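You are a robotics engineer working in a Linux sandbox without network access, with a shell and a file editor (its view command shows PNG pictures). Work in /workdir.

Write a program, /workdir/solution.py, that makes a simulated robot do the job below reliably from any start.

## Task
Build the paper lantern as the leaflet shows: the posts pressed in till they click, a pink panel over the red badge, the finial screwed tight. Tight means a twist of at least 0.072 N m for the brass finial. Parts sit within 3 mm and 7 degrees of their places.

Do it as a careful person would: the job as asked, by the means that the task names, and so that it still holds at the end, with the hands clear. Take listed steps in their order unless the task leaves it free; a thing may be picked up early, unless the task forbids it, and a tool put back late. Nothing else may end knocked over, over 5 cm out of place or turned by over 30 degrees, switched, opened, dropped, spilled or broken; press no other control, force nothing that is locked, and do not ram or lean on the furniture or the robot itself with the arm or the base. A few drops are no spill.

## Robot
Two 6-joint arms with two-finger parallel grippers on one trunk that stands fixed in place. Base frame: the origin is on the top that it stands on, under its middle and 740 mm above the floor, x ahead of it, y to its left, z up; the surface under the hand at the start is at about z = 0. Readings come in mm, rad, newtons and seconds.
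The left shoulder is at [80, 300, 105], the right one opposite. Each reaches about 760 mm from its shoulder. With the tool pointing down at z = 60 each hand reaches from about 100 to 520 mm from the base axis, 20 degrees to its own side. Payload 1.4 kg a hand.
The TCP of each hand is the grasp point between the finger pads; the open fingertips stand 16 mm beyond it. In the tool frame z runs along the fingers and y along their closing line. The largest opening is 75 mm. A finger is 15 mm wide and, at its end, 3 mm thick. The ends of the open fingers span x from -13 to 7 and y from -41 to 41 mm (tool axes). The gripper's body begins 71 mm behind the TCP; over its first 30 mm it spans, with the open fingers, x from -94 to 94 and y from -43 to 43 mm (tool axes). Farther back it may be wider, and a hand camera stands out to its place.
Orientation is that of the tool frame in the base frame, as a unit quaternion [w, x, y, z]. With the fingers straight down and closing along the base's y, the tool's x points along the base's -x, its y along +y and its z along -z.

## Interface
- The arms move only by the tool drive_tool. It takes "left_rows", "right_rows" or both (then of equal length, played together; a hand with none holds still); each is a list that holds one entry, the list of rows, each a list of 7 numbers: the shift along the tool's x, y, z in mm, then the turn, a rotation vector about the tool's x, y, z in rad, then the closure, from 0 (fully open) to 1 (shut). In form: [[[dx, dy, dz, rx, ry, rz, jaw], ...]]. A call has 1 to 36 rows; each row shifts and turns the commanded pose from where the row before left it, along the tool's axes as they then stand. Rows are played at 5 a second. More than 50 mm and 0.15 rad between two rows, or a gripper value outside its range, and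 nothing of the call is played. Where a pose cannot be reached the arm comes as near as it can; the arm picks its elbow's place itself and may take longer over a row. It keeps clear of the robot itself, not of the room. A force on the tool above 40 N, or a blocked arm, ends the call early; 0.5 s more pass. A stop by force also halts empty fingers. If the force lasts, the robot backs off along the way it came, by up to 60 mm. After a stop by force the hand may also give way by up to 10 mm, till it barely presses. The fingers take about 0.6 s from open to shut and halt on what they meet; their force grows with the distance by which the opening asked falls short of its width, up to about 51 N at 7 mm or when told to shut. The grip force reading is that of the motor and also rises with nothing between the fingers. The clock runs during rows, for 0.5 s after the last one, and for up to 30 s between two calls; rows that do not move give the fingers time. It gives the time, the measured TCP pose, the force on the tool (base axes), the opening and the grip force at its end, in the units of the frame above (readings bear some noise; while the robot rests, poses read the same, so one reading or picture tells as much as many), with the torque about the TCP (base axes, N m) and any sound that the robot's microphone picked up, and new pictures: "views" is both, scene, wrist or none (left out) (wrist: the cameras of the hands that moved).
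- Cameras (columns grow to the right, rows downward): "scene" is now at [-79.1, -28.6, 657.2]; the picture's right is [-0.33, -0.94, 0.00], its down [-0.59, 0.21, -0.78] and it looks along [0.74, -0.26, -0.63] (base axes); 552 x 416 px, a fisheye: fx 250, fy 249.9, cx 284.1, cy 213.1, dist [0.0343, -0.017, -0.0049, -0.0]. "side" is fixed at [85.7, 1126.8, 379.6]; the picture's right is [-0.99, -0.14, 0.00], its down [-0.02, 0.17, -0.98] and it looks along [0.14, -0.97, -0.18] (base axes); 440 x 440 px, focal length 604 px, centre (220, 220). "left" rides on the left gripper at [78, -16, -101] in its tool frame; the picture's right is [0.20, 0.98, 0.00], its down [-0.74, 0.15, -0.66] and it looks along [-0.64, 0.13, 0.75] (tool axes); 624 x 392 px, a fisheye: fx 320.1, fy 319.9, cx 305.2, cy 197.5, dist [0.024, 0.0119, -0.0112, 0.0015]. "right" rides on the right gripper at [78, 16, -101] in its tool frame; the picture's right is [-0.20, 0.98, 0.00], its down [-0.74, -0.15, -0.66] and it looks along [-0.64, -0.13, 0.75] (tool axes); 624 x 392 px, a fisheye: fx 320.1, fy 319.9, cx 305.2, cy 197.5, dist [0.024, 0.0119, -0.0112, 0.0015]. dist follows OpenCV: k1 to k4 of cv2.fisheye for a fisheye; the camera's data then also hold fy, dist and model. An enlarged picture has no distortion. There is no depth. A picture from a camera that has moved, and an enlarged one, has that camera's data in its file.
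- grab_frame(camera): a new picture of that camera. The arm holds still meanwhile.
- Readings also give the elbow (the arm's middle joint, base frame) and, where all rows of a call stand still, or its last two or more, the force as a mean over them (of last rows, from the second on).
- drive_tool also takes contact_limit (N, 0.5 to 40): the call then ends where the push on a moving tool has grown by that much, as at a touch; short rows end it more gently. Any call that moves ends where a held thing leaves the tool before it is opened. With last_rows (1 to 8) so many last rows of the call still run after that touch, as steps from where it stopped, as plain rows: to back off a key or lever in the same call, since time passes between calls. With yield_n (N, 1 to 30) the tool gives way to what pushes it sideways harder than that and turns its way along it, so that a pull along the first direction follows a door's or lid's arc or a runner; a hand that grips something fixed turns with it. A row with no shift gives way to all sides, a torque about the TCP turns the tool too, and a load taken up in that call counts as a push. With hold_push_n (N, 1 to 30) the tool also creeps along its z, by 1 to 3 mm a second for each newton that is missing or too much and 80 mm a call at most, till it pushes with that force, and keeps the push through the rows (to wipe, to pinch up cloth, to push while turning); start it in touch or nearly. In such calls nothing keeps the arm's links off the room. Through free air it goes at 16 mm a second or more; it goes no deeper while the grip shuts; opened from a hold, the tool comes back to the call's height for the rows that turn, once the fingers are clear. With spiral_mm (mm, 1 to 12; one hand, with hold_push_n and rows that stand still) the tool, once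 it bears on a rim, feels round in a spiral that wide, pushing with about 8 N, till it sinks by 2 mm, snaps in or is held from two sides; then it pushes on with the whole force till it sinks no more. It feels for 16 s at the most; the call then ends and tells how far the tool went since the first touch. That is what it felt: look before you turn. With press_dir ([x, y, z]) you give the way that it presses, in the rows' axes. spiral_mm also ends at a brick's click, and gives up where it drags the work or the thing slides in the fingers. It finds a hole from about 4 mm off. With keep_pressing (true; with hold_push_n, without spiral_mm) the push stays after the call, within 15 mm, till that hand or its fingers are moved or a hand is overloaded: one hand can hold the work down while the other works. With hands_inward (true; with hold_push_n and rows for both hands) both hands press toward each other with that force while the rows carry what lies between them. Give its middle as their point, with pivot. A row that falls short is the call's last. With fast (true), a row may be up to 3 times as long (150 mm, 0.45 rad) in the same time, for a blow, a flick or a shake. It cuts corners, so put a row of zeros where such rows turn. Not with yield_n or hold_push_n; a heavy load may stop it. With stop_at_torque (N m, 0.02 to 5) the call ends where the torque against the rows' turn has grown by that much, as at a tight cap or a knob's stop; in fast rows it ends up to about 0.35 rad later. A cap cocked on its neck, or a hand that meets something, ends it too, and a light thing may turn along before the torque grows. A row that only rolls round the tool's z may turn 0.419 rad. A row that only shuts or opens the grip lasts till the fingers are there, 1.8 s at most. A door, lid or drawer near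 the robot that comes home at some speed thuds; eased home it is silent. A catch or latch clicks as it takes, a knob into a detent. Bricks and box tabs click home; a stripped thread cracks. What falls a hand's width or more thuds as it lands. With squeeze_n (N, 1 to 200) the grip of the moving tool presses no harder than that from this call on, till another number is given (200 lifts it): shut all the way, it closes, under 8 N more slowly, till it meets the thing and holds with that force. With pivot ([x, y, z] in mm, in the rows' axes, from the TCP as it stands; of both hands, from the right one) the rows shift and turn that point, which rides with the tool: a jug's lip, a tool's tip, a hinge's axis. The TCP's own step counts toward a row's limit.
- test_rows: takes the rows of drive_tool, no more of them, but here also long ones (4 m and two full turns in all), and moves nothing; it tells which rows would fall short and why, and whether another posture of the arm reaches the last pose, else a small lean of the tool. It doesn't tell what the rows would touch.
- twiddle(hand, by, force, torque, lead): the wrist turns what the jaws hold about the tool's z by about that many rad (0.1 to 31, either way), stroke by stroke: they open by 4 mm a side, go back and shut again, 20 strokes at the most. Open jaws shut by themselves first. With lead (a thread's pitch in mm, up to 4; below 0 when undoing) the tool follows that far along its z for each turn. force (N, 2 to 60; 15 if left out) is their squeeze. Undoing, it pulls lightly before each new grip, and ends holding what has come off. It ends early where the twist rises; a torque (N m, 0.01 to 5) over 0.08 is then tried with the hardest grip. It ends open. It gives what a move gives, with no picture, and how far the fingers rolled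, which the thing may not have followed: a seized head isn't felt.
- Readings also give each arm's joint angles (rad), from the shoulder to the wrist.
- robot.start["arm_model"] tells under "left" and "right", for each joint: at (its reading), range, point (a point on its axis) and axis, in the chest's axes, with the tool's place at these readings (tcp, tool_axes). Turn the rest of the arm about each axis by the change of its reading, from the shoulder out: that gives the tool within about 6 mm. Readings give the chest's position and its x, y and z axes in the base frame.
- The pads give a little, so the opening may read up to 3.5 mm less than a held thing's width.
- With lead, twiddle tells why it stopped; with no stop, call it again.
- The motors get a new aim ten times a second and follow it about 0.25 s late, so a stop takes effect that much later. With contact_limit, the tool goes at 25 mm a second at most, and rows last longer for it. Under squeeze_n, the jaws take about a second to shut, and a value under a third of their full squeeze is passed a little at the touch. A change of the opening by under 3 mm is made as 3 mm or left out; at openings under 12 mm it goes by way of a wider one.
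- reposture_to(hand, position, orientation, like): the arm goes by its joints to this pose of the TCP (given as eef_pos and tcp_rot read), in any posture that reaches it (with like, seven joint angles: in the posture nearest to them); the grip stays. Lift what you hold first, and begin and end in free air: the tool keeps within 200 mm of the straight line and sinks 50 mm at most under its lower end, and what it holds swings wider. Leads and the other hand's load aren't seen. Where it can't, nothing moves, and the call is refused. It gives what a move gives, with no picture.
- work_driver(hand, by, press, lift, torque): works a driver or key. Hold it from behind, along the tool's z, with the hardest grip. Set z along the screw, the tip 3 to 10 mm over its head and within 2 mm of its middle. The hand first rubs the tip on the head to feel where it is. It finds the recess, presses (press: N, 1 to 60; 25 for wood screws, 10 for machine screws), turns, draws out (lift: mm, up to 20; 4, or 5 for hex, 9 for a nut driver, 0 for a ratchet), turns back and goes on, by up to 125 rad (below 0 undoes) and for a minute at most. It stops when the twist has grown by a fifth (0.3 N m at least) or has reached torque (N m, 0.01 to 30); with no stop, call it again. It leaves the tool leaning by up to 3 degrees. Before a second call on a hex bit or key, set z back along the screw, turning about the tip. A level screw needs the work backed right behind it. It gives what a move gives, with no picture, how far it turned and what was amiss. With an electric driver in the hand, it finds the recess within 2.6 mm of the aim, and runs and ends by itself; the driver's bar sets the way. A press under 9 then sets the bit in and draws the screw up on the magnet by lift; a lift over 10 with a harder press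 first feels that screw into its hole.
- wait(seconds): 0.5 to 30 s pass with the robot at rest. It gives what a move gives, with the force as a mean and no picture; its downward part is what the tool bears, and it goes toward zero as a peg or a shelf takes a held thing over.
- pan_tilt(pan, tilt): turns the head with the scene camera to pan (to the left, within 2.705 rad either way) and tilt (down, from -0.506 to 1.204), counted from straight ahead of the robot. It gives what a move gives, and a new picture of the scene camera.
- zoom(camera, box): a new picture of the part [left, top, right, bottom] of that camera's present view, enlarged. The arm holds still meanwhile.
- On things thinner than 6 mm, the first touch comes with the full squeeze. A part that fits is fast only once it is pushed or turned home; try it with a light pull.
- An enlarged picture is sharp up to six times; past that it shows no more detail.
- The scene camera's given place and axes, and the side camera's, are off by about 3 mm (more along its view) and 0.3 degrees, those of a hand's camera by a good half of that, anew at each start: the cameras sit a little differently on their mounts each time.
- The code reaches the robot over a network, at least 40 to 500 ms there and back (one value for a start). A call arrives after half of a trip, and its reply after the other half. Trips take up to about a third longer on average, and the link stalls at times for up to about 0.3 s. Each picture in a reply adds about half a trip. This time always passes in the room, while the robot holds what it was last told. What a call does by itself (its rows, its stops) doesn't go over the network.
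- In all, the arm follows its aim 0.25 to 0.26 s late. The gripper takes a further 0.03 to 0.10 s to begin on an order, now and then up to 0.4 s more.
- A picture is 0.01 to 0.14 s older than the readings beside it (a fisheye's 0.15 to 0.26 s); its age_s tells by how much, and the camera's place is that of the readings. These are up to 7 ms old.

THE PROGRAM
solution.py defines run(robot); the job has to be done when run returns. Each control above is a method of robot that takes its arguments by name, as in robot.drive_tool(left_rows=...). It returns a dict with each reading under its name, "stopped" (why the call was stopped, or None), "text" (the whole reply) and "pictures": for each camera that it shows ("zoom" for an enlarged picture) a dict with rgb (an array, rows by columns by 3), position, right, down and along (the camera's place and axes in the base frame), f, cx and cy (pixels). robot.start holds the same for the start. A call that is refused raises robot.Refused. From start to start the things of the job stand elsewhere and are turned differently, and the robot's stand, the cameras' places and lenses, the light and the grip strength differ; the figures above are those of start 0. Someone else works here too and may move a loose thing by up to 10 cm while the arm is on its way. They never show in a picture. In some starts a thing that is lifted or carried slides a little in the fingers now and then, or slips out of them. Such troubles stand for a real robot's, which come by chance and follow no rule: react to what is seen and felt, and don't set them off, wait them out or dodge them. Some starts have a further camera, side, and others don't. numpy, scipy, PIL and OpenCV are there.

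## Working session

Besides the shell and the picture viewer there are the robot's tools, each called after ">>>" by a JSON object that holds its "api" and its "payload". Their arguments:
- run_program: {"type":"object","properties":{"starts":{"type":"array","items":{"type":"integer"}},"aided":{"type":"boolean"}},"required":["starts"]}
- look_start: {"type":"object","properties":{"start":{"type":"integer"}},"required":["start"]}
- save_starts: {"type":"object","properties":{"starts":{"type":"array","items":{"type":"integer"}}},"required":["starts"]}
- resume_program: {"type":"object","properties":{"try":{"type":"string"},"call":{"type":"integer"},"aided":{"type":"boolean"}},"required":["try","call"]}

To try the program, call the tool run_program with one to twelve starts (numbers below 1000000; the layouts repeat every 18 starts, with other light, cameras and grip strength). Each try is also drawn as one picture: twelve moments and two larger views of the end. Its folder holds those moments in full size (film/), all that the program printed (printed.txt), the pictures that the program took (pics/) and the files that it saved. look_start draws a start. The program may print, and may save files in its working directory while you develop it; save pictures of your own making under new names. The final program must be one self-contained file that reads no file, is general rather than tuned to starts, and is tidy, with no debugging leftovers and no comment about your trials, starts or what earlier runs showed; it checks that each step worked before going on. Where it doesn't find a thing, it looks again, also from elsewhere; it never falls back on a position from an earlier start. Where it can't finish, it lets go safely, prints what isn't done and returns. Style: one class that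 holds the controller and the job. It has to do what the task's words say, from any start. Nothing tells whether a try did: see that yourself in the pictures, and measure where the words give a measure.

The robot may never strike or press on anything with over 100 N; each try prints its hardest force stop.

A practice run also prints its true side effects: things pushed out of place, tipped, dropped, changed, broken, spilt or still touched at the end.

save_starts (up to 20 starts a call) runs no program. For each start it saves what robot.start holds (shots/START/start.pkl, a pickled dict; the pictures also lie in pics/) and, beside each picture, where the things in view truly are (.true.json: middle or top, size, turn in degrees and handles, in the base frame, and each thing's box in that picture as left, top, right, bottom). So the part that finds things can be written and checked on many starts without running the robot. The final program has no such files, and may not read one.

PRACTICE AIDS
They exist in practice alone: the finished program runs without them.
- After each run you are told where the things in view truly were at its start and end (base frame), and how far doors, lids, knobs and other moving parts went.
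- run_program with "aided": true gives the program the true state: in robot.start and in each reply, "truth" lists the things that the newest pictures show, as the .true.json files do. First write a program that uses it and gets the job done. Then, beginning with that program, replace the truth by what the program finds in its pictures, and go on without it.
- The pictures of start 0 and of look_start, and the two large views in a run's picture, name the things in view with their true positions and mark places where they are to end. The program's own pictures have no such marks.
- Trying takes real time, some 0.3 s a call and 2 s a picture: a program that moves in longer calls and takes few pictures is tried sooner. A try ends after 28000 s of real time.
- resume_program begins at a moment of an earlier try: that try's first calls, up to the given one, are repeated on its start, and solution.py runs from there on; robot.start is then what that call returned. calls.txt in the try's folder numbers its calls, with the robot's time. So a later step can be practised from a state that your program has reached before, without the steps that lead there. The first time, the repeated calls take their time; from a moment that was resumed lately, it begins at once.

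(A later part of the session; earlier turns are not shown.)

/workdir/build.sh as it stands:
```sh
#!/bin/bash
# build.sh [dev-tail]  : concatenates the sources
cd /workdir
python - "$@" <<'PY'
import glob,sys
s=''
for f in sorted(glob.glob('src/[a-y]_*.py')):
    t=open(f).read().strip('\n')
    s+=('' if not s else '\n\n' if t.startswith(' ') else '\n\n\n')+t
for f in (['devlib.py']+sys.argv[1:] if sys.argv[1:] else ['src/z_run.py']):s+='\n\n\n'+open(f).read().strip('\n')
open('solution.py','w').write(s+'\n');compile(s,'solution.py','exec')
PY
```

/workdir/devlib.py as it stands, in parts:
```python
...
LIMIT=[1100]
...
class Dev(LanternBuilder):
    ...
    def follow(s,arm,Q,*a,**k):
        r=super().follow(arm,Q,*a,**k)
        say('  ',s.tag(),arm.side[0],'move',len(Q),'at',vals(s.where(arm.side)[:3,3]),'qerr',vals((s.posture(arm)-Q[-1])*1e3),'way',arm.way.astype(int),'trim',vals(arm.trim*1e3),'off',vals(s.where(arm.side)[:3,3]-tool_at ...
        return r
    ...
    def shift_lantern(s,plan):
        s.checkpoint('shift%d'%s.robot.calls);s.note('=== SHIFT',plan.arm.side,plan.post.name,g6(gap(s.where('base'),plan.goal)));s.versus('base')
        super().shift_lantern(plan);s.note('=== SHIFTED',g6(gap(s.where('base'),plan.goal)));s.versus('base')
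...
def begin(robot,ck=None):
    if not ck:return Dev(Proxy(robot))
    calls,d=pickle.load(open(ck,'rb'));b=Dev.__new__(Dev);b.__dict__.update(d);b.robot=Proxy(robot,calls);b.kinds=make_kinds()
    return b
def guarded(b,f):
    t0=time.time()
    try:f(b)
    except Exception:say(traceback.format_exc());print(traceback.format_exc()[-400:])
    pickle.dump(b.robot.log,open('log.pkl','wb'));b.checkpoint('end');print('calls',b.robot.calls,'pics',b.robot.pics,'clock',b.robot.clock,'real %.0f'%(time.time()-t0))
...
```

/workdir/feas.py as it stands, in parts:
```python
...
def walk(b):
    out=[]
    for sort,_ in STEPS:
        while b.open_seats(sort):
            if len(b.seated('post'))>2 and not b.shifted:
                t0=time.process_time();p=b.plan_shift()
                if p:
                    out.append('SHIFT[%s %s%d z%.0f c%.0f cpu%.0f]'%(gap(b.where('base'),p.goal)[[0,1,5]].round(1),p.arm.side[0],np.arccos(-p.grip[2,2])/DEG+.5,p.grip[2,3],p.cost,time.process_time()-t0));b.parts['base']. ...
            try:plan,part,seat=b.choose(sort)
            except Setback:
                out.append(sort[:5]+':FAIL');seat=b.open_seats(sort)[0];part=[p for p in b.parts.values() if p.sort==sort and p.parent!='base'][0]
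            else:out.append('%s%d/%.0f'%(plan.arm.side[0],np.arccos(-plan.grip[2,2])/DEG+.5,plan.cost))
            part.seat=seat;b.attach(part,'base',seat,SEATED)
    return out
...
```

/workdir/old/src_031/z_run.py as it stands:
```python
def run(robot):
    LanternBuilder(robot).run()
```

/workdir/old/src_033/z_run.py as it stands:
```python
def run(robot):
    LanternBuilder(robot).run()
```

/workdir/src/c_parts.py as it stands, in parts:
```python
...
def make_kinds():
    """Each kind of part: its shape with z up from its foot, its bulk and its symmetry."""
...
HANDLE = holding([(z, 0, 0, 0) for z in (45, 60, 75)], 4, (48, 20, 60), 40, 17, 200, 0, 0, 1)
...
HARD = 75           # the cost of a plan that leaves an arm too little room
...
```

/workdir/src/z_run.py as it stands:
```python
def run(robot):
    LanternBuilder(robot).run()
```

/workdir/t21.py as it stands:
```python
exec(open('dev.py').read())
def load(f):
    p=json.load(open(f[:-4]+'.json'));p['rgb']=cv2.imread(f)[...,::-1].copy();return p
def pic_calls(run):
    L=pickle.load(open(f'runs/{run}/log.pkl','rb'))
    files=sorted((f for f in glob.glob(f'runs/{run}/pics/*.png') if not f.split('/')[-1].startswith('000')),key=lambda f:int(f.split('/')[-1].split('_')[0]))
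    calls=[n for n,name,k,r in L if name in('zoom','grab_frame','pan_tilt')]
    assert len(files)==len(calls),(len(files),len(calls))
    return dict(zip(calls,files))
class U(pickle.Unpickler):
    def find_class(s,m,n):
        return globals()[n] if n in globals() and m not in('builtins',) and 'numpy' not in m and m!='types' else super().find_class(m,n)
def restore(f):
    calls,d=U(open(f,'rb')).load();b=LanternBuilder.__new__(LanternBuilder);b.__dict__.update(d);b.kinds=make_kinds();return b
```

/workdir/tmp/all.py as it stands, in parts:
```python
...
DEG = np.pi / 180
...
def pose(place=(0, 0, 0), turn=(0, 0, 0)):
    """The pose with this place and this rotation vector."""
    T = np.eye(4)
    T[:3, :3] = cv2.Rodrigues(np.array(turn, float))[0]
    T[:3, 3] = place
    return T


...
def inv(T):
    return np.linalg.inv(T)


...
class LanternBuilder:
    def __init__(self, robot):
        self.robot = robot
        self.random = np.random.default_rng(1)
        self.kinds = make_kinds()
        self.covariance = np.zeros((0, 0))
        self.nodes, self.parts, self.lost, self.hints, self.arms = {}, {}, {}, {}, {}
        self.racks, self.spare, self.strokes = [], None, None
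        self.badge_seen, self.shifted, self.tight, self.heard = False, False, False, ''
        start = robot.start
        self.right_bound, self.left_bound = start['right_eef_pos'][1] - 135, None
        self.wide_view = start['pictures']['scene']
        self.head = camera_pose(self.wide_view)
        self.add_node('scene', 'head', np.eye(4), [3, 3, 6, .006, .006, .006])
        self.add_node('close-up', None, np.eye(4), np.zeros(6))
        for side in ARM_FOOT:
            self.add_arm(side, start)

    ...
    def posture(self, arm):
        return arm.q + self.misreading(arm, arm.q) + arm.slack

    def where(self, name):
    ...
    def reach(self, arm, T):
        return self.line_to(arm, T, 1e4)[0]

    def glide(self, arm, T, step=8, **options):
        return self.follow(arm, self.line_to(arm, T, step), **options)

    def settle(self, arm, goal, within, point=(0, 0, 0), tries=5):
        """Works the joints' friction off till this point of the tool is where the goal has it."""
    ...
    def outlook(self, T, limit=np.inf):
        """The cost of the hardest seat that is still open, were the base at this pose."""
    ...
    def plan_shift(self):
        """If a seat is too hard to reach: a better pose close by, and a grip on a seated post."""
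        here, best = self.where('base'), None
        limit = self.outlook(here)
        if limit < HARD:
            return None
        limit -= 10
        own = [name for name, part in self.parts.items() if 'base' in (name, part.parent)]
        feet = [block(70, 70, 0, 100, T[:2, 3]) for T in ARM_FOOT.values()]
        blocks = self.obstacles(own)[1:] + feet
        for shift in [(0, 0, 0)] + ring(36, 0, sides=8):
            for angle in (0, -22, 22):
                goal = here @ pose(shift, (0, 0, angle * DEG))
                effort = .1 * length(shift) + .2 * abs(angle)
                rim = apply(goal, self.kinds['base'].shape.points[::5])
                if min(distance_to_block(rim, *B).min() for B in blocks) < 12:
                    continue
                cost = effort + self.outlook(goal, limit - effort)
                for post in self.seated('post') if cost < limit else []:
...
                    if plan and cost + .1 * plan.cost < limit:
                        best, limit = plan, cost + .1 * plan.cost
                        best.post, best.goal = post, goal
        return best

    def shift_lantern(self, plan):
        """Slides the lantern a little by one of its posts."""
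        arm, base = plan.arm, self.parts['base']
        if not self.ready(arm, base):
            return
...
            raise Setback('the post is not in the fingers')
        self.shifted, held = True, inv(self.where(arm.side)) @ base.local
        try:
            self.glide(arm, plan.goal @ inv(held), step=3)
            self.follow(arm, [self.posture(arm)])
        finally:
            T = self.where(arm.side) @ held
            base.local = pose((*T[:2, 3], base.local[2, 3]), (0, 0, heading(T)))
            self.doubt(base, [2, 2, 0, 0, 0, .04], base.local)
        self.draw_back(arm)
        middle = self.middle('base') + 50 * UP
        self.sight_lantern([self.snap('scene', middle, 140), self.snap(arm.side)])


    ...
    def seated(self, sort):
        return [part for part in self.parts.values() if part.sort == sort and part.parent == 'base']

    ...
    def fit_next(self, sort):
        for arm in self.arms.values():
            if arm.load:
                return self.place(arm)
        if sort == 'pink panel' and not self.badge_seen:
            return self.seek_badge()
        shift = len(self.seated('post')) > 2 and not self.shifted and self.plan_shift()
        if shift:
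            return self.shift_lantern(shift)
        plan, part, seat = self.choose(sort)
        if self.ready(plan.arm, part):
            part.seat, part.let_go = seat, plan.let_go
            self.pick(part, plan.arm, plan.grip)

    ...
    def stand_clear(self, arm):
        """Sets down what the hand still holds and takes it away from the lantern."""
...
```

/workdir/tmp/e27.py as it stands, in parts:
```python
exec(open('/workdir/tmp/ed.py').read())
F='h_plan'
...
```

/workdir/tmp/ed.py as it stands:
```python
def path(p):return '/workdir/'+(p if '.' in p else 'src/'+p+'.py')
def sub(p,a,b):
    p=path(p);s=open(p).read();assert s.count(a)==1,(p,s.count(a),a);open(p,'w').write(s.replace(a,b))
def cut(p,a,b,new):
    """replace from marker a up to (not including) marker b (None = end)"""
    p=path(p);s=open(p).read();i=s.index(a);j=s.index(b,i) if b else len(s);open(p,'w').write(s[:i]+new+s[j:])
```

```bash
cd /workdir && cat > tmp/e28.py <<'E'
exec(open('/workdir/tmp/ed.py').read())
F='l_shift'
sub(F,"""        limit = self.outlook(here)
        if limit < HARD:
            return None
""","""        limit = self.outlook(here)
        if limit < (np.inf if self.shifts else HARD):
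            return None
""")
sub(F,"""        self.shifted, held = True, inv(self.where(arm.side)) @ base.local
        try:
            self.glide(arm, plan.goal @ inv(held), step=3)
            self.follow(arm, [self.posture(arm)])
        finally:
""","""        self.shifts += 1
        held, trim = inv(self.where(arm.side)) @ base.local, arm.trim
        try:
            self.glide(arm, plan.goal @ inv(held), step=3)
            self.settle(arm, self.reach(arm, plan.goal @ inv(held)), 4, tries=3)
            arm.trim = trim
            self.follow(arm, [self.posture(arm)])
        finally:
""")
sub('m_job',"and not self.shifted and self.plan_shift()","and self.shifts < 3 and self.plan_shift()")
sub('e_core',"""        self.badge_seen, self.shifted, self.tight, self.heard = False, False, False, ''
""","""        self.badge_seen, self.tight, self.shifts, self.heard = False, False, 0, ''
""")
sub('feas.py',"and not b.shifted:","and b.shifts<3:")
sub('feas.py',"b.shifted=True","b.shifts+=1")
sub('devlib.py',"b.kinds=make_kinds()\n","b.kinds=make_kinds();b.__dict__.setdefault('shifts',int(d.get('shifted',0)))\n")
E
python tmp/e28.py; grep -n "checkpoint shift" runs/035_start1017/log.txt; cat > tmp/tail.py <<'P'
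LIMIT[0]=220
def probe(b):
    p=b.plan_shift();step=inv(b.where('base'))@p.goal
    b.shift_lantern(p)
    for k in range(2):
        goal=b.where('base')@pose((0,0,0),(0,0,-12*DEG));goal[:2,3]+=[22,-8]
        plans=[(b.plan(post,goal@post.local,HANDLE),post) for post in b.seated('post')]
        plan,post=min([x for x in plans if x[0]],key=lambda x:x[0].cost);plan.post,plan.goal=post,goal
        b.shift_lantern(plan)
    for arm in b.arms.values():b.stand_clear(arm)
def run(robot):guarded(begin(robot,'/workdir/runs/035_start1017/ck_shift123.pkl'),probe)
P
./build.sh tmp/tail.py
```

```text
233:#123 t226 checkpoint shift123 call 123
```

>>> {"api": "resume_program", "payload": {"try": "035_start1017", "call": 123, "aided": true}}

```text
start 1017: the program ran to its end; ended at 306 s after 46 calls; force stops 0; side effects: none; picture: runs/036_start1017/film.png
truly, at the start (base frame, mm): lantern base middle [289.0, 228.0, 13.0], turned -109.0 degrees; lantern panel middle [226.0, 521.0, 63.0], turned -88.0 degrees; lantern panel middle [366.0, 525.0, 63.0], turned -88.0 degrees; lantern panel middle [296.0, 523.0, 63.0], turned -88.0 degrees; lantern panel middle [436.0, 527.0, 63.0], turned -88.0 degrees; battery tea light middle [393.0, -152.0, 32.0], turned -55.0 degrees; top frame middle [272.0, -5.0, 39.0], turned -90.0 degrees; lantern roof middle [430.0, -5.0, 34.0], turned -90.0 degrees; lantern post middle [228.0, 409.0, 77.0], turned -88.0 degrees; lantern post middle [298.0, 411.0, 77.0], turned -88.0 degrees; lantern post middle [368.0, 413.0, 77.0], turned -88.0 degrees; lantern post middle [438.0, 415.0, 77.0], turned -88.0 degrees; brass finial middle [347.0, -228.0, 12.0], turned 21.0 degrees; tea towel middle [326.0, 767.0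, 21.0], its own corners [[207.0, 838.0, 7.0], [207.0, 682.0, 19.0], [443.0, 696.0, 7.0], [443.0, 837.0, 7.0]], 32% lying open; linen tray middle [325.0, 765.0, 20.0], turned -90.0 degrees; lid middle [630.0, -290.0, 88.0], turned -86.0 degrees
truly, at the end (base frame, mm): lantern base middle [353.0, 239.0, 13.0], turned -148.0 degrees; lantern panel middle [226.0, 521.0, 63.0], turned -88.0 degrees; lantern panel middle [366.0, 525.0, 63.0], turned -88.0 degrees; lantern panel middle [296.0, 523.0, 63.0], turned -88.0 degrees; lantern panel middle [436.0, 527.0, 63.0], turned -88.0 degrees; battery tea light middle [352.0, 239.0, 38.0], turned -37.0 degrees; top frame middle [272.0, -5.0, 39.0], turned -90.0 degrees; lantern roof middle [430.0, -5.0, 34.0], turned -90.0 degrees; lantern post middle [339.0, 180.0, 81.0], turned -149.0 degrees; lantern post middle [413.0, 224.0, 81.0], turned -149.0 degrees; lantern post middle [368.0, 298.0, 81.0], turned -149.0 degrees; lantern post middle [438.0, 415.0, 77.0], turned -88.0 degrees; brass finial middle [347.0, -228.0, 12.0], turned 21.0 degrees; post board middle [330.0, 484.0, 13.0], turned -88.0 degrees; tea towel middle [326.0, 767.0, 21.0], its own corners [[207.0, 838.0, 7.0], [207.0, 682.0, 19.0], [443.0, 696.0, 7.0], [443.0, 837.0, 7.0]], 32% lying open; linen tray middle [325.0, 765.0, 20.0], turned -90.0 degrees
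calls 169 pics 12 clock 305.6 real 127
```

```bash
cd /workdir && cat build.sh && ls src runs | tail -60
```

```text
#!/bin/bash
# build.sh [dev-tail]  : concatenates the sources
cd /workdir
python - "$@" <<'PY'
import glob,sys
s=''
for f in sorted(glob.glob('src/[a-y]_*.py')):
    t=open(f).read().strip('\n')
    s+=('' if not s else '\n\n' if t.startswith(' ') else '\n\n\n')+t
for f in (['devlib.py']+sys.argv[1:] if sys.argv[1:] else ['src/z_run.py']):s+='\n\n\n'+open(f).read().strip('\n')
open('solution.py','w').write(s+'\n');compile(s,'solution.py','exec')
PY
030_start17
030_start2
030_start3
030_start6
030_start8
030_start9
031_start110
031_start111
031_start114
031_start115
031_start117
031_start119
031_start120
031_start121
031_start122
031_start123
031_start124
031_start125
032_start0
033_start111
033_start114
033_start117
033_start121
033_start123
033_start126
033_start127
033_start130
033_start131
033_start134
033_start136
034_start121
035_start1008
035_start1009
035_start1010
035_start1012
035_start1013
035_start1014
035_start1015
035_start1016
035_start1017
035_start1018
035_start1019
036_start1017

src:
a_geometry.py
b_arm.py
c_parts.py
d_vision.py
e_core.py
f_see.py
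g_move.py
h_plan.py
i_hand.py
j_place.py
k_find.py
l_finial.py
l_shift.py
m_job.py
z_run.py
```

```bash
cd /workdir && grep -n "SHIFT" runs/036_start1017/log.txt | head -20; cat src/l_shift.py src/m_job.py src/z_run.py
```

```text
2:#123 t0 === SHIFT left post 1 -25.5 25.5 0.0 | -0.0 0.0 -22.0
20:#139 t261 === SHIFTED -2.6 2.9 0.0 | 0.0 0.0 -1.6
23:#139 t261 === SHIFT left post 1 -7.7 22.1 -0.0 | 0.0 -0.0 -12.0
40:#153 t278 === SHIFTED -0.1 5.7 0.0 | -0.0 -0.0 -2.2
43:#153 t278 === SHIFT left post 1 -11.3 20.5 -0.0 | -0.0 0.0 -12.0
60:#167 t296 === SHIFTED -1.2 8.5 0.0 | -0.0 -0.0 -2.2
    # ------------------------------------------------------------ making room

    def outlook(self, T, limit=np.inf):
        """The cost of the hardest seat that is still open, were the base at this pose."""
        base, worst = self.parts['base'], 0
        kept, base.local = base.local, T
        gone = [name for name, part in self.parts.items() if part.parent == 'kit']
        for sort, _ in STEPS:
            if self.loose(sort) and worst < limit:
                plans = [[self.plan(part, T @ seat, gone=gone) for part in self.loose(sort)]
                         for seat in self.open_seats(sort)]
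                costs = [[plan.cost if plan else np.inf for plan in row] for row in plans]
                pairings = [np.diag(np.roll(costs, k, 1)).max() for k in range(len(costs))]
                worst = max(worst, min(pairings))
        base.local = kept
        return worst

    def plan_shift(self):
        """If a seat is too hard to reach: a better pose close by, and a grip on a seated post."""
        here, best = self.where('base'), None
        limit = self.outlook(here)
        if limit < (np.inf if self.shifts else HARD):
            return None
        limit -= 10
        own = [name for name, part in self.parts.items() if 'base' in (name, part.parent)]
        feet = [block(70, 70, 0, 100, T[:2, 3]) for T in ARM_FOOT.values()]
        blocks = self.obstacles(own)[1:] + feet
        for shift in [(0, 0, 0)] + ring(36, 0, sides=8):
            for angle in (0, -22, 22):
                goal = here @ pose(shift, (0, 0, angle * DEG))
                effort = .1 * length(shift) + .2 * abs(angle)
                rim = apply(goal, self.kinds['base'].shape.points[::5])
                if min(distance_to_block(rim, *B).min() for B in blocks) < 12:
                    continue
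                cost = effort + self.outlook(goal, limit - effort)
                for post in self.seated('post') if cost < limit else []:
                    plan = self.plan(post, goal @ post.local, HANDLE)
                    if plan and cost + .1 * plan.cost < limit:
                        best, limit = plan, cost + .1 * plan.cost
                        best.post, best.goal = post, goal
        return best

    def shift_lantern(self, plan):
        """Slides the lantern a little by one of its posts."""
        arm, base = plan.arm, self.parts['base']
        if not self.ready(arm, base):
            return
        if self.close_on(arm, plan.post, plan.grip, HANDLE) is None:
            raise Setback('the post is not in the fingers')
        self.shifts += 1
        held, trim = inv(self.where(arm.side)) @ base.local, arm.trim
        try:
            self.glide(arm, plan.goal @ inv(held), step=3)
            self.settle(arm, self.reach(arm, plan.goal @ inv(held)), 4, tries=3)
            arm.trim = trim
            self.follow(arm, [self.posture(arm)])
        finally:
            T = self.where(arm.side) @ held
            base.local = pose((*T[:2, 3], base.local[2, 3]), (0, 0, heading(T)))
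            self.doubt(base, [2, 2, 0, 0, 0, .04], base.local)
        self.draw_back(arm)
        middle = self.middle('base') + 50 * UP
        self.sight_lantern([self.snap('scene', middle, 140), self.snap(arm.side)])

    # ------------------------------------------------------------ the job

    def loose(self, sort):
        return [part for part in self.parts.values() if part.sort == sort and part.parent != 'base']

    def seated(self, sort):
        return [part for part in self.parts.values() if part.sort == sort and part.parent == 'base']

    def open_seats(self, sort):
        taken = [part.seat[:3, 3] for part in self.seated(sort)]
        return [seat for seat in dict(STEPS)[sort]
                if not any(length(seat[:3, 3] - place) < 1 for place in taken)]

    def choose(self, sort):
        """The open seat that is hardest to reach, with the best part and plan for it."""
        loose, seats, choices = self.loose(sort), self.open_seats(sort), []
        for part in loose:
            if part.parent is None and self.near_seat(part, 10):
                loose, seats = [part], [part.seat]
        for seat in seats:
            plans = [(self.plan(part, self.where('base') @ seat), part) for part in loose]
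            plans = [(plan, part, seat @ plan.turn) for plan, part in plans if plan]
            if plans:
                choices.append(min(plans, key=lambda choice: choice[0].cost))
        if not choices:
            raise Setback(f'no arm can put a {sort} in its place')
        return max(choices, key=lambda choice: choice[0].cost)

    def ready(self, arm, part):
        """Clears the way for an arm. Tells if it knows its errors; if not, it learns them now."""
        self.make_way(arm, part.name, 'base')
        if arm.calibrated:
            return True
        self.calibrate(arm)
        return False

    def fit_next(self, sort):
        for arm in self.arms.values():
            if arm.load:
                return self.place(arm)
        if sort == 'pink panel' and not self.badge_seen:
            return self.seek_badge()
        shift = len(self.seated('post')) > 2 and self.shifts < 3 and self.plan_shift()
        if shift:
            return self.shift_lantern(shift)
        plan, part, seat = self.choose(sort)
        if self.ready(plan.arm, part):
            part.seat, part.let_go = seat, plan.let_go
            self.pick(part, plan.arm, plan.grip)

    def recover(self):
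        """Frees the empty hands and looks for what is lost."""
        for arm in self.arms.values():
            if arm.hold and not arm.load:
                self.draw_back(arm)
        for name, place in list(self.lost.items()):
            self.find_again(self.nodes[name], place)
            del self.lost[name]

    def persist(self, step, done):
        """Repeats a step till it is done, through some setbacks."""
        setbacks = 0
        while self.lost or not done():
            try:
                self.recover()
                if not done():
                    step()
            except (Setback, self.robot.Refused) as setback:
                print(setback)
                setbacks += getattr(setback, 'weight', 1)
                if setbacks > 7:
                    raise

    def build(self):
        self.persist(self.survey, lambda: not self.unseen())
        for sort, _ in STEPS:
            self.persist(lambda: self.fit_next(sort), lambda: not self.open_seats(sort))
        self.persist(self.fit_finial, lambda: self.tight)

    def stand_clear(self, arm):
        """Sets down what the hand still holds and takes it away from the lantern."""
        if arm.load:
            self.put_back(arm)
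        if arm.hold:
            self.draw_back(arm)
        if 'base' in self.parts:
            self.make_way(self.other(arm), 'base')

    def run(self):
        try:
            self.build()
            print('The lantern is built.')
        except Exception as trouble:
            left = [f'{len(self.open_seats(sort))} x {sort}' for sort, _ in STEPS
                    if self.open_seats(sort)]
            print(f'Giving up: {trouble}. Not done:', ', '.join(left + ['the finial']))
        for arm in self.arms.values():
            try:
                self.stand_clear(arm)
            except (Setback, self.robot.Refused) as setback:
                print(f'The {arm.side} hand is not clear: {setback}')
def run(robot):
    LanternBuilder(robot).run()
```

```bash
cd /workdir && sed -n 1,62p runs/036_start1017/log.txt | cut -c1-200 | grep -v "^#.*fit " | head -50; cat full.py; cat sm.py
```

```text
#123 t0 checkpoint shift123 call 123
#123 t0 === SHIFT left post 1 -25.5 25.5 0.0 | -0.0 0.0 -22.0
   #124 t239 l move 6 at 255.0 288.2 234.3 qerr 2.8 -6.6 1.0 -6.1 -1.2 2.4 way [ 1 -1 -1  1  1  1] trim -0.4 -1.1 -4.0 1.2 -1.2 -0.4 off 0.5 0.9 1.2 F 2.7 -1.4 1.7 w 40.0
   #125 t241 l move 9 at 215.2 123.8 212.1 qerr 2.9 -3.5 3.0 -4.1 -4.1 3.8 way [-1  1 -1  1  1 -1] trim -0.2 -0.6 -2.4 0.7 -0.7 -0.3 off 0.8 1.1 -0.5 F -2.7 1.2 -2.8 w 40.0
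   #126 t245 l move 13 at 281.6 187.5 95.5 qerr -4.0 -0.2 -6.1 9.8 -2.8 -0.5 way [-1 -1  1 -1 -1  1] trim -0.1 -0.4 -1.5 0.4 -0.4 -0.2 off -0.7 -0.2 1.1 F 1.6 -2.2 2.3 w 40.0
   #127 t245 see left camera base True sc 0.87 sh 2455 su 2 d -0.6 -0.2 0.2 | -0.1 0.1 0.0 cpu 0.08
   #128 t247 l move 7 at 318.3 176.9 59.5 qerr 7.4 7.8 -1.4 -1.1 6.4 1.7 way [ 1  1  1 -1  1  1] trim -0.1 -0.4 -1.5 0.4 -0.4 -0.2 off 0.7 1.0 -1.5 F -1.3 -0.5 2.7 w 40.0
   #129 t247 see left camera post 1 True sc 0.75 sh 885 su 0 d 0.3 0.1 0.0 | 0.0 0.1 0.3 cpu 0.16
   #130 t249 l move 1 at 317.6 176.2 60.1 qerr -1.6 0.9 3.4 -3.5 -4.0 -0.7 way [-1 -1 -1  1 -1 -1] trim -3.8 -4.3 -0.8 1.0 -3.6 -1.0 off -0.2 0.3 -1.0 F 0.9 0.1 -2.5 w 40.0
   #132 t254 l move 16 at 321.2 186.1 61.9 qerr -7.5 -15.8 -3.6 39.6 -10.4 -19.9 way [ 1  1 -1  1  1  1] trim -3.8 -4.3 -0.8 1.0 -3.6 -1.0 off -6.5 0.5 -0.1 F -8.5 -0.1 3.0 w 17.1
   #133 t255 l move 1 at 321.6 186.2 61.9 qerr -3.1 -14.8 -2.6 36.7 -3.0 -16.1 way [ 1  1  1 -1  1  1] trim -0.1 3.6 1.0 -18.8 1.6 8.9 off -6.2 0.6 -0.1 F -8.4 0.4 7.9 w 17.4
   #134 t256 l move 1 at 326.3 186.0 61.7 qerr 5.0 -1.0 -0.7 8.3 8.7 -3.1 way [ 1  1  1 -1  1  1] trim 1.5 11.0 2.3 -37.1 3.1 17.0 off -1.4 0.3 -0.3 F -6.8 1.1 7.5 w 17.4
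   #135 t257 l move 1 at 326.0 186.0 61.6 qerr 0.4 -1.0 0.6 0.7 0.7 0.0 way [ 1  1  1 -1  1  1] trim -3.8 -4.3 -0.8 1.0 -3.6 -1.0 off -0.3 0.1 -0.0 F -0.4 -2.1 1.8 w 17.4
   #137 t261 l move 7 at 298.3 210.4 95.1 qerr -2.5 -2.7 2.9 -5.3 -4.8 -3.0 way [ 1 -1 -1  1  1  1] trim -3.8 -4.3 -0.8 1.0 -3.6 -1.0 off 0.4 -0.1 0.1 F 0.6 -1.5 -2.7 w 40.3
   #139 t261 see scene base True sc 0.69 sh 986 su 1 d 0.8 -1.2 -0.1 | 0.0 -0.0 1.6 cpu 0.33
   #139 t261 see left camera base True sc 0.88 sh 2496 su 0 d 0.2 -0.1 0.1 | -0.0 0.0 0.0 cpu 0.06
   #139 t261 see scene base True sc 0.69 sh 987 su 1 d 0.8 -1.2 -0.1 | 0.0 -0.0 1.6 cpu 0.42
   #139 t261 see left camera base True sc 0.88 sh 2496 su 0 d 0.1 -0.1 0.1 | -0.0 0.0 0.0 cpu 0.05
#139 t261 === MOVED base 1.1 -1.0 -0.0 | 0.0 -0.0 1.6
#139 t261 === SHIFTED -2.6 2.9 0.0 | 0.0 0.0 -1.6
   truth base [318.0, 244.0, 13.0] -129.0 0 est 319.1 246.1 13.0 -129.1 0.0
#139 t261 checkpoint shift139 call 139
#139 t261 === SHIFT left post 1 -7.7 22.1 -0.0 | 0.0 -0.0 -12.0
   truth base [318.0, 244.0, 13.0] -129.0 0 est 319.1 246.1 13.0 -129.1 0.0
   #140 t264 l move 3 at 295.3 208.4 93.4 qerr 0.7 -3.6 5.6 0.3 6.5 8.0 way [-1 -1  1  1 -1 -1] trim -2.3 -2.6 -0.5 0.6 -2.2 -0.6 off -1.4 -0.3 -1.2 F 3.6 0.8 0.3 w 40.3
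   #141 t264 see left camera base True sc 0.89 sh 2461 su 1 d 0.1 -0.2 -0.1 | -0.0 -0.0 -0.0 cpu 0.03
   #142 t266 l move 7 at 324.5 184.6 60.2 qerr -0.6 1.3 2.0 -0.5 7.2 4.6 way [-1  1  1 -1 -1 -1] trim -2.3 -2.6 -0.5 0.6 -2.2 -0.6 off -1.0 -0.9 -0.9 F -1.0 0.3 2.0 w 40.3
   #143 t266 see left camera post 1 True sc 0.72 sh 884 su 0 d 0.2 0.3 0.0 | -0.0 0.1 0.0 cpu 0.18
   #144 t268 l move 1 at 325.0 186.2 60.2 qerr -1.7 -2.6 3.7 0.3 -5.4 0.7 way [ 1 -1 -1  1 -1 -1] trim -2.0 -3.2 -1.5 0.9 -5.8 -2.9 off -0.8 0.7 -0.9 F -0.7 -0.6 -3.2 w 40.3
   #146 t272 l move 9 at 328.5 184.5 60.2 qerr -1.5 -22.0 -3.5 50.0 -35.9 -28.8 way [ 1  1 -1  1  1  1] trim -2.0 -3.2 -1.5 0.9 -5.8 -2.9 off -6.4 5.9 -0.1 F -8.4 1.1 4.4 w 17.4
   #147 t273 l move 1 at 328.7 184.4 60.0 qerr 4.8 -18.6 -3.7 48.8 -21.2 -16.8 way [ 1  1  1 -1  1  1] trim -1.2 7.8 0.3 -24.1 12.2 11.5 off -6.2 5.7 -0.2 F -9.0 3.0 11.0 w 17.4
   #148 t274 l move 1 at 332.5 180.6 60.1 qerr 4.8 -6.4 0.2 15.8 -0.9 -4.5 way [-1  1  1 -1  1  1] trim -3.6 17.1 2.1 -40.0 22.8 19.9 off -2.3 2.0 -0.2 F -4.9 6.8 10.8 w 17.1
   #149 t275 l move 1 at 332.2 180.7 60.1 qerr 0.0 -1.8 1.3 0.1 0.0 0.0 way [-1  1  1 -1  1  1] trim -2.0 -3.2 -1.5 0.9 -5.8 -2.9 off -0.3 0.1 0.0 F 1.9 1.9 2.8 w 17.1
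   #151 t278 l move 7 at 308.4 209.1 92.9 qerr -3.5 -2.4 2.5 -2.0 -9.2 -1.4 way [ 1 -1 -1  1  1  1] trim -2.0 -3.2 -1.5 0.9 -5.8 -2.9 off -0.1 0.5 -0.6 F 1.1 -1.8 -2.8 w 40.3
   #153 t278 see scene base True sc 0.67 sh 1076 su 3 d -1.4 -1.6 -0.0 | 0.0 -0.0 1.6 cpu 0.33
   #153 t278 see left camera base True sc 0.90 sh 2439 su 1 d -0.2 0.2 0.2 | -0.0 0.1 0.1 cpu 0.04
   #153 t278 see scene base True sc 0.68 sh 1076 su 1 d -1.4 -1.6 -0.0 | 0.0 -0.0 1.7 cpu 0.46
   #153 t278 see left camera base True sc 0.90 sh 2439 su 1 d -0.1 0.2 0.2 | -0.0 0.1 0.1 cpu 0.03
#153 t278 === MOVED base -1.4 -1.5 -0.0 | 0.0 0.0 1.8
#153 t278 === SHIFTED -0.1 5.7 0.0 | -0.0 -0.0 -2.2
   truth base [336.0, 241.0, 13.0] -139.0 0 est 337.3 242.3 13.0 -138.8 0.0
#153 t278 checkpoint shift153 call 153
#153 t278 === SHIFT left post 1 -11.3 20.5 -0.0 | -0.0 0.0 -12.0
   truth base [336.0, 241.0, 13.0] -139.0 0 est 337.3 242.3 13.0 -138.8 0.0
   #154 t281 l move 3 at 308.8 210.4 92.6 qerr 1.0 2.2 3.1 1.5 -4.0 7.5 way [ 1 -1  1 -1 -1 -1] trim -1.2 -1.9 -0.9 0.5 -3.5 -1.7 off -0.5 1.2 -2.0 F 1.7 -1.0 1.0 w 40.3
   #155 t281 see left camera base True sc 0.91 sh 2452 su 1 d 0.0 -0.2 -0.2 | -0.0 -0.0 0.1 cpu 0.03
   #156 t284 l move 7 at 332.9 181.3 59.8 qerr 1.2 3.2 -0.1 4.6 5.6 8.6 way [-1  1  1 -1 -1 -1] trim -1.2 -1.9 -0.9 0.5 -3.5 -1.7 off -1.0 0.0 -1.2 F 0.1 2.0 3.0 w 40.3
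   #157 t284 see left camera post 1 True sc 0.76 sh 880 su 0 d 0.2 -0.1 0.0 | -0.1 0.1 -0.0 cpu 0.16
   #159 t288 l move 9 at 335.6 182.9 59.9 qerr 8.4 -25.7 5.5 39.5 -25.3 -23.4 way [ 1  1 -1  1  1  1] trim -1.2 -1.9 -0.9 0.5 -3.5 -1.7 off -6.7 7.1 0.1 F -9.6 1.6 3.2 w 17.4
   #160 t289 l move 1 at 340.1 180.4 59.8 qerr 8.4 -8.0 -1.4 21.3 -12.0 -13.5 way [-1  1 -1 -1  1  1] trim -5.4 10.9 -3.7 -19.2 9.2 10.0 off -2.2 4.5 -0.1 F -11.0 6.8 5.8 w 17.4
LIMIT[0]=900
def run(robot):guarded(begin(robot),lambda b:b.run())
import sys,glob,re
for d in sorted(glob.glob(f'/workdir/runs/{sys.argv[1]}_*')):
    try:T=open(d+'/log.txt').read()
    except Exception:continue
    print('==',d.split('/')[-1])
    cur=None;n={}
    for l in T.split('\n'):
        m=re.search(r'=== place (.*)',l)
        if m:cur=m.group(1)
        if ' lined ' in l and cur:n[cur]=n.get(cur,0)+1
        if 'placed' in l:cur=None
        if any(k in l for k in('PRINT','SHIFT','thud','crack','Traceback')) and 'calls' not in l and 'is built' not in l:print('  ',l[:150])
    print('   retries',{k:v for k,v in n.items() if v>1},'strokes',T.count('STROKE'),'feel',' '.join(re.findall(r'FEEL (\S+ \S+)',T)).replace('28 ','').replace('0 0','0'),'| placed max',max([max(abs(float(x)) for x in m.split()) for m in re.findall(r'placed .*? (\S+ \S+ \S+) \|',T)] or [0]))
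```

```bash
cd /workdir && ./build.sh full.py && wc -l solution.py
```

```text
2431 solution.py
```

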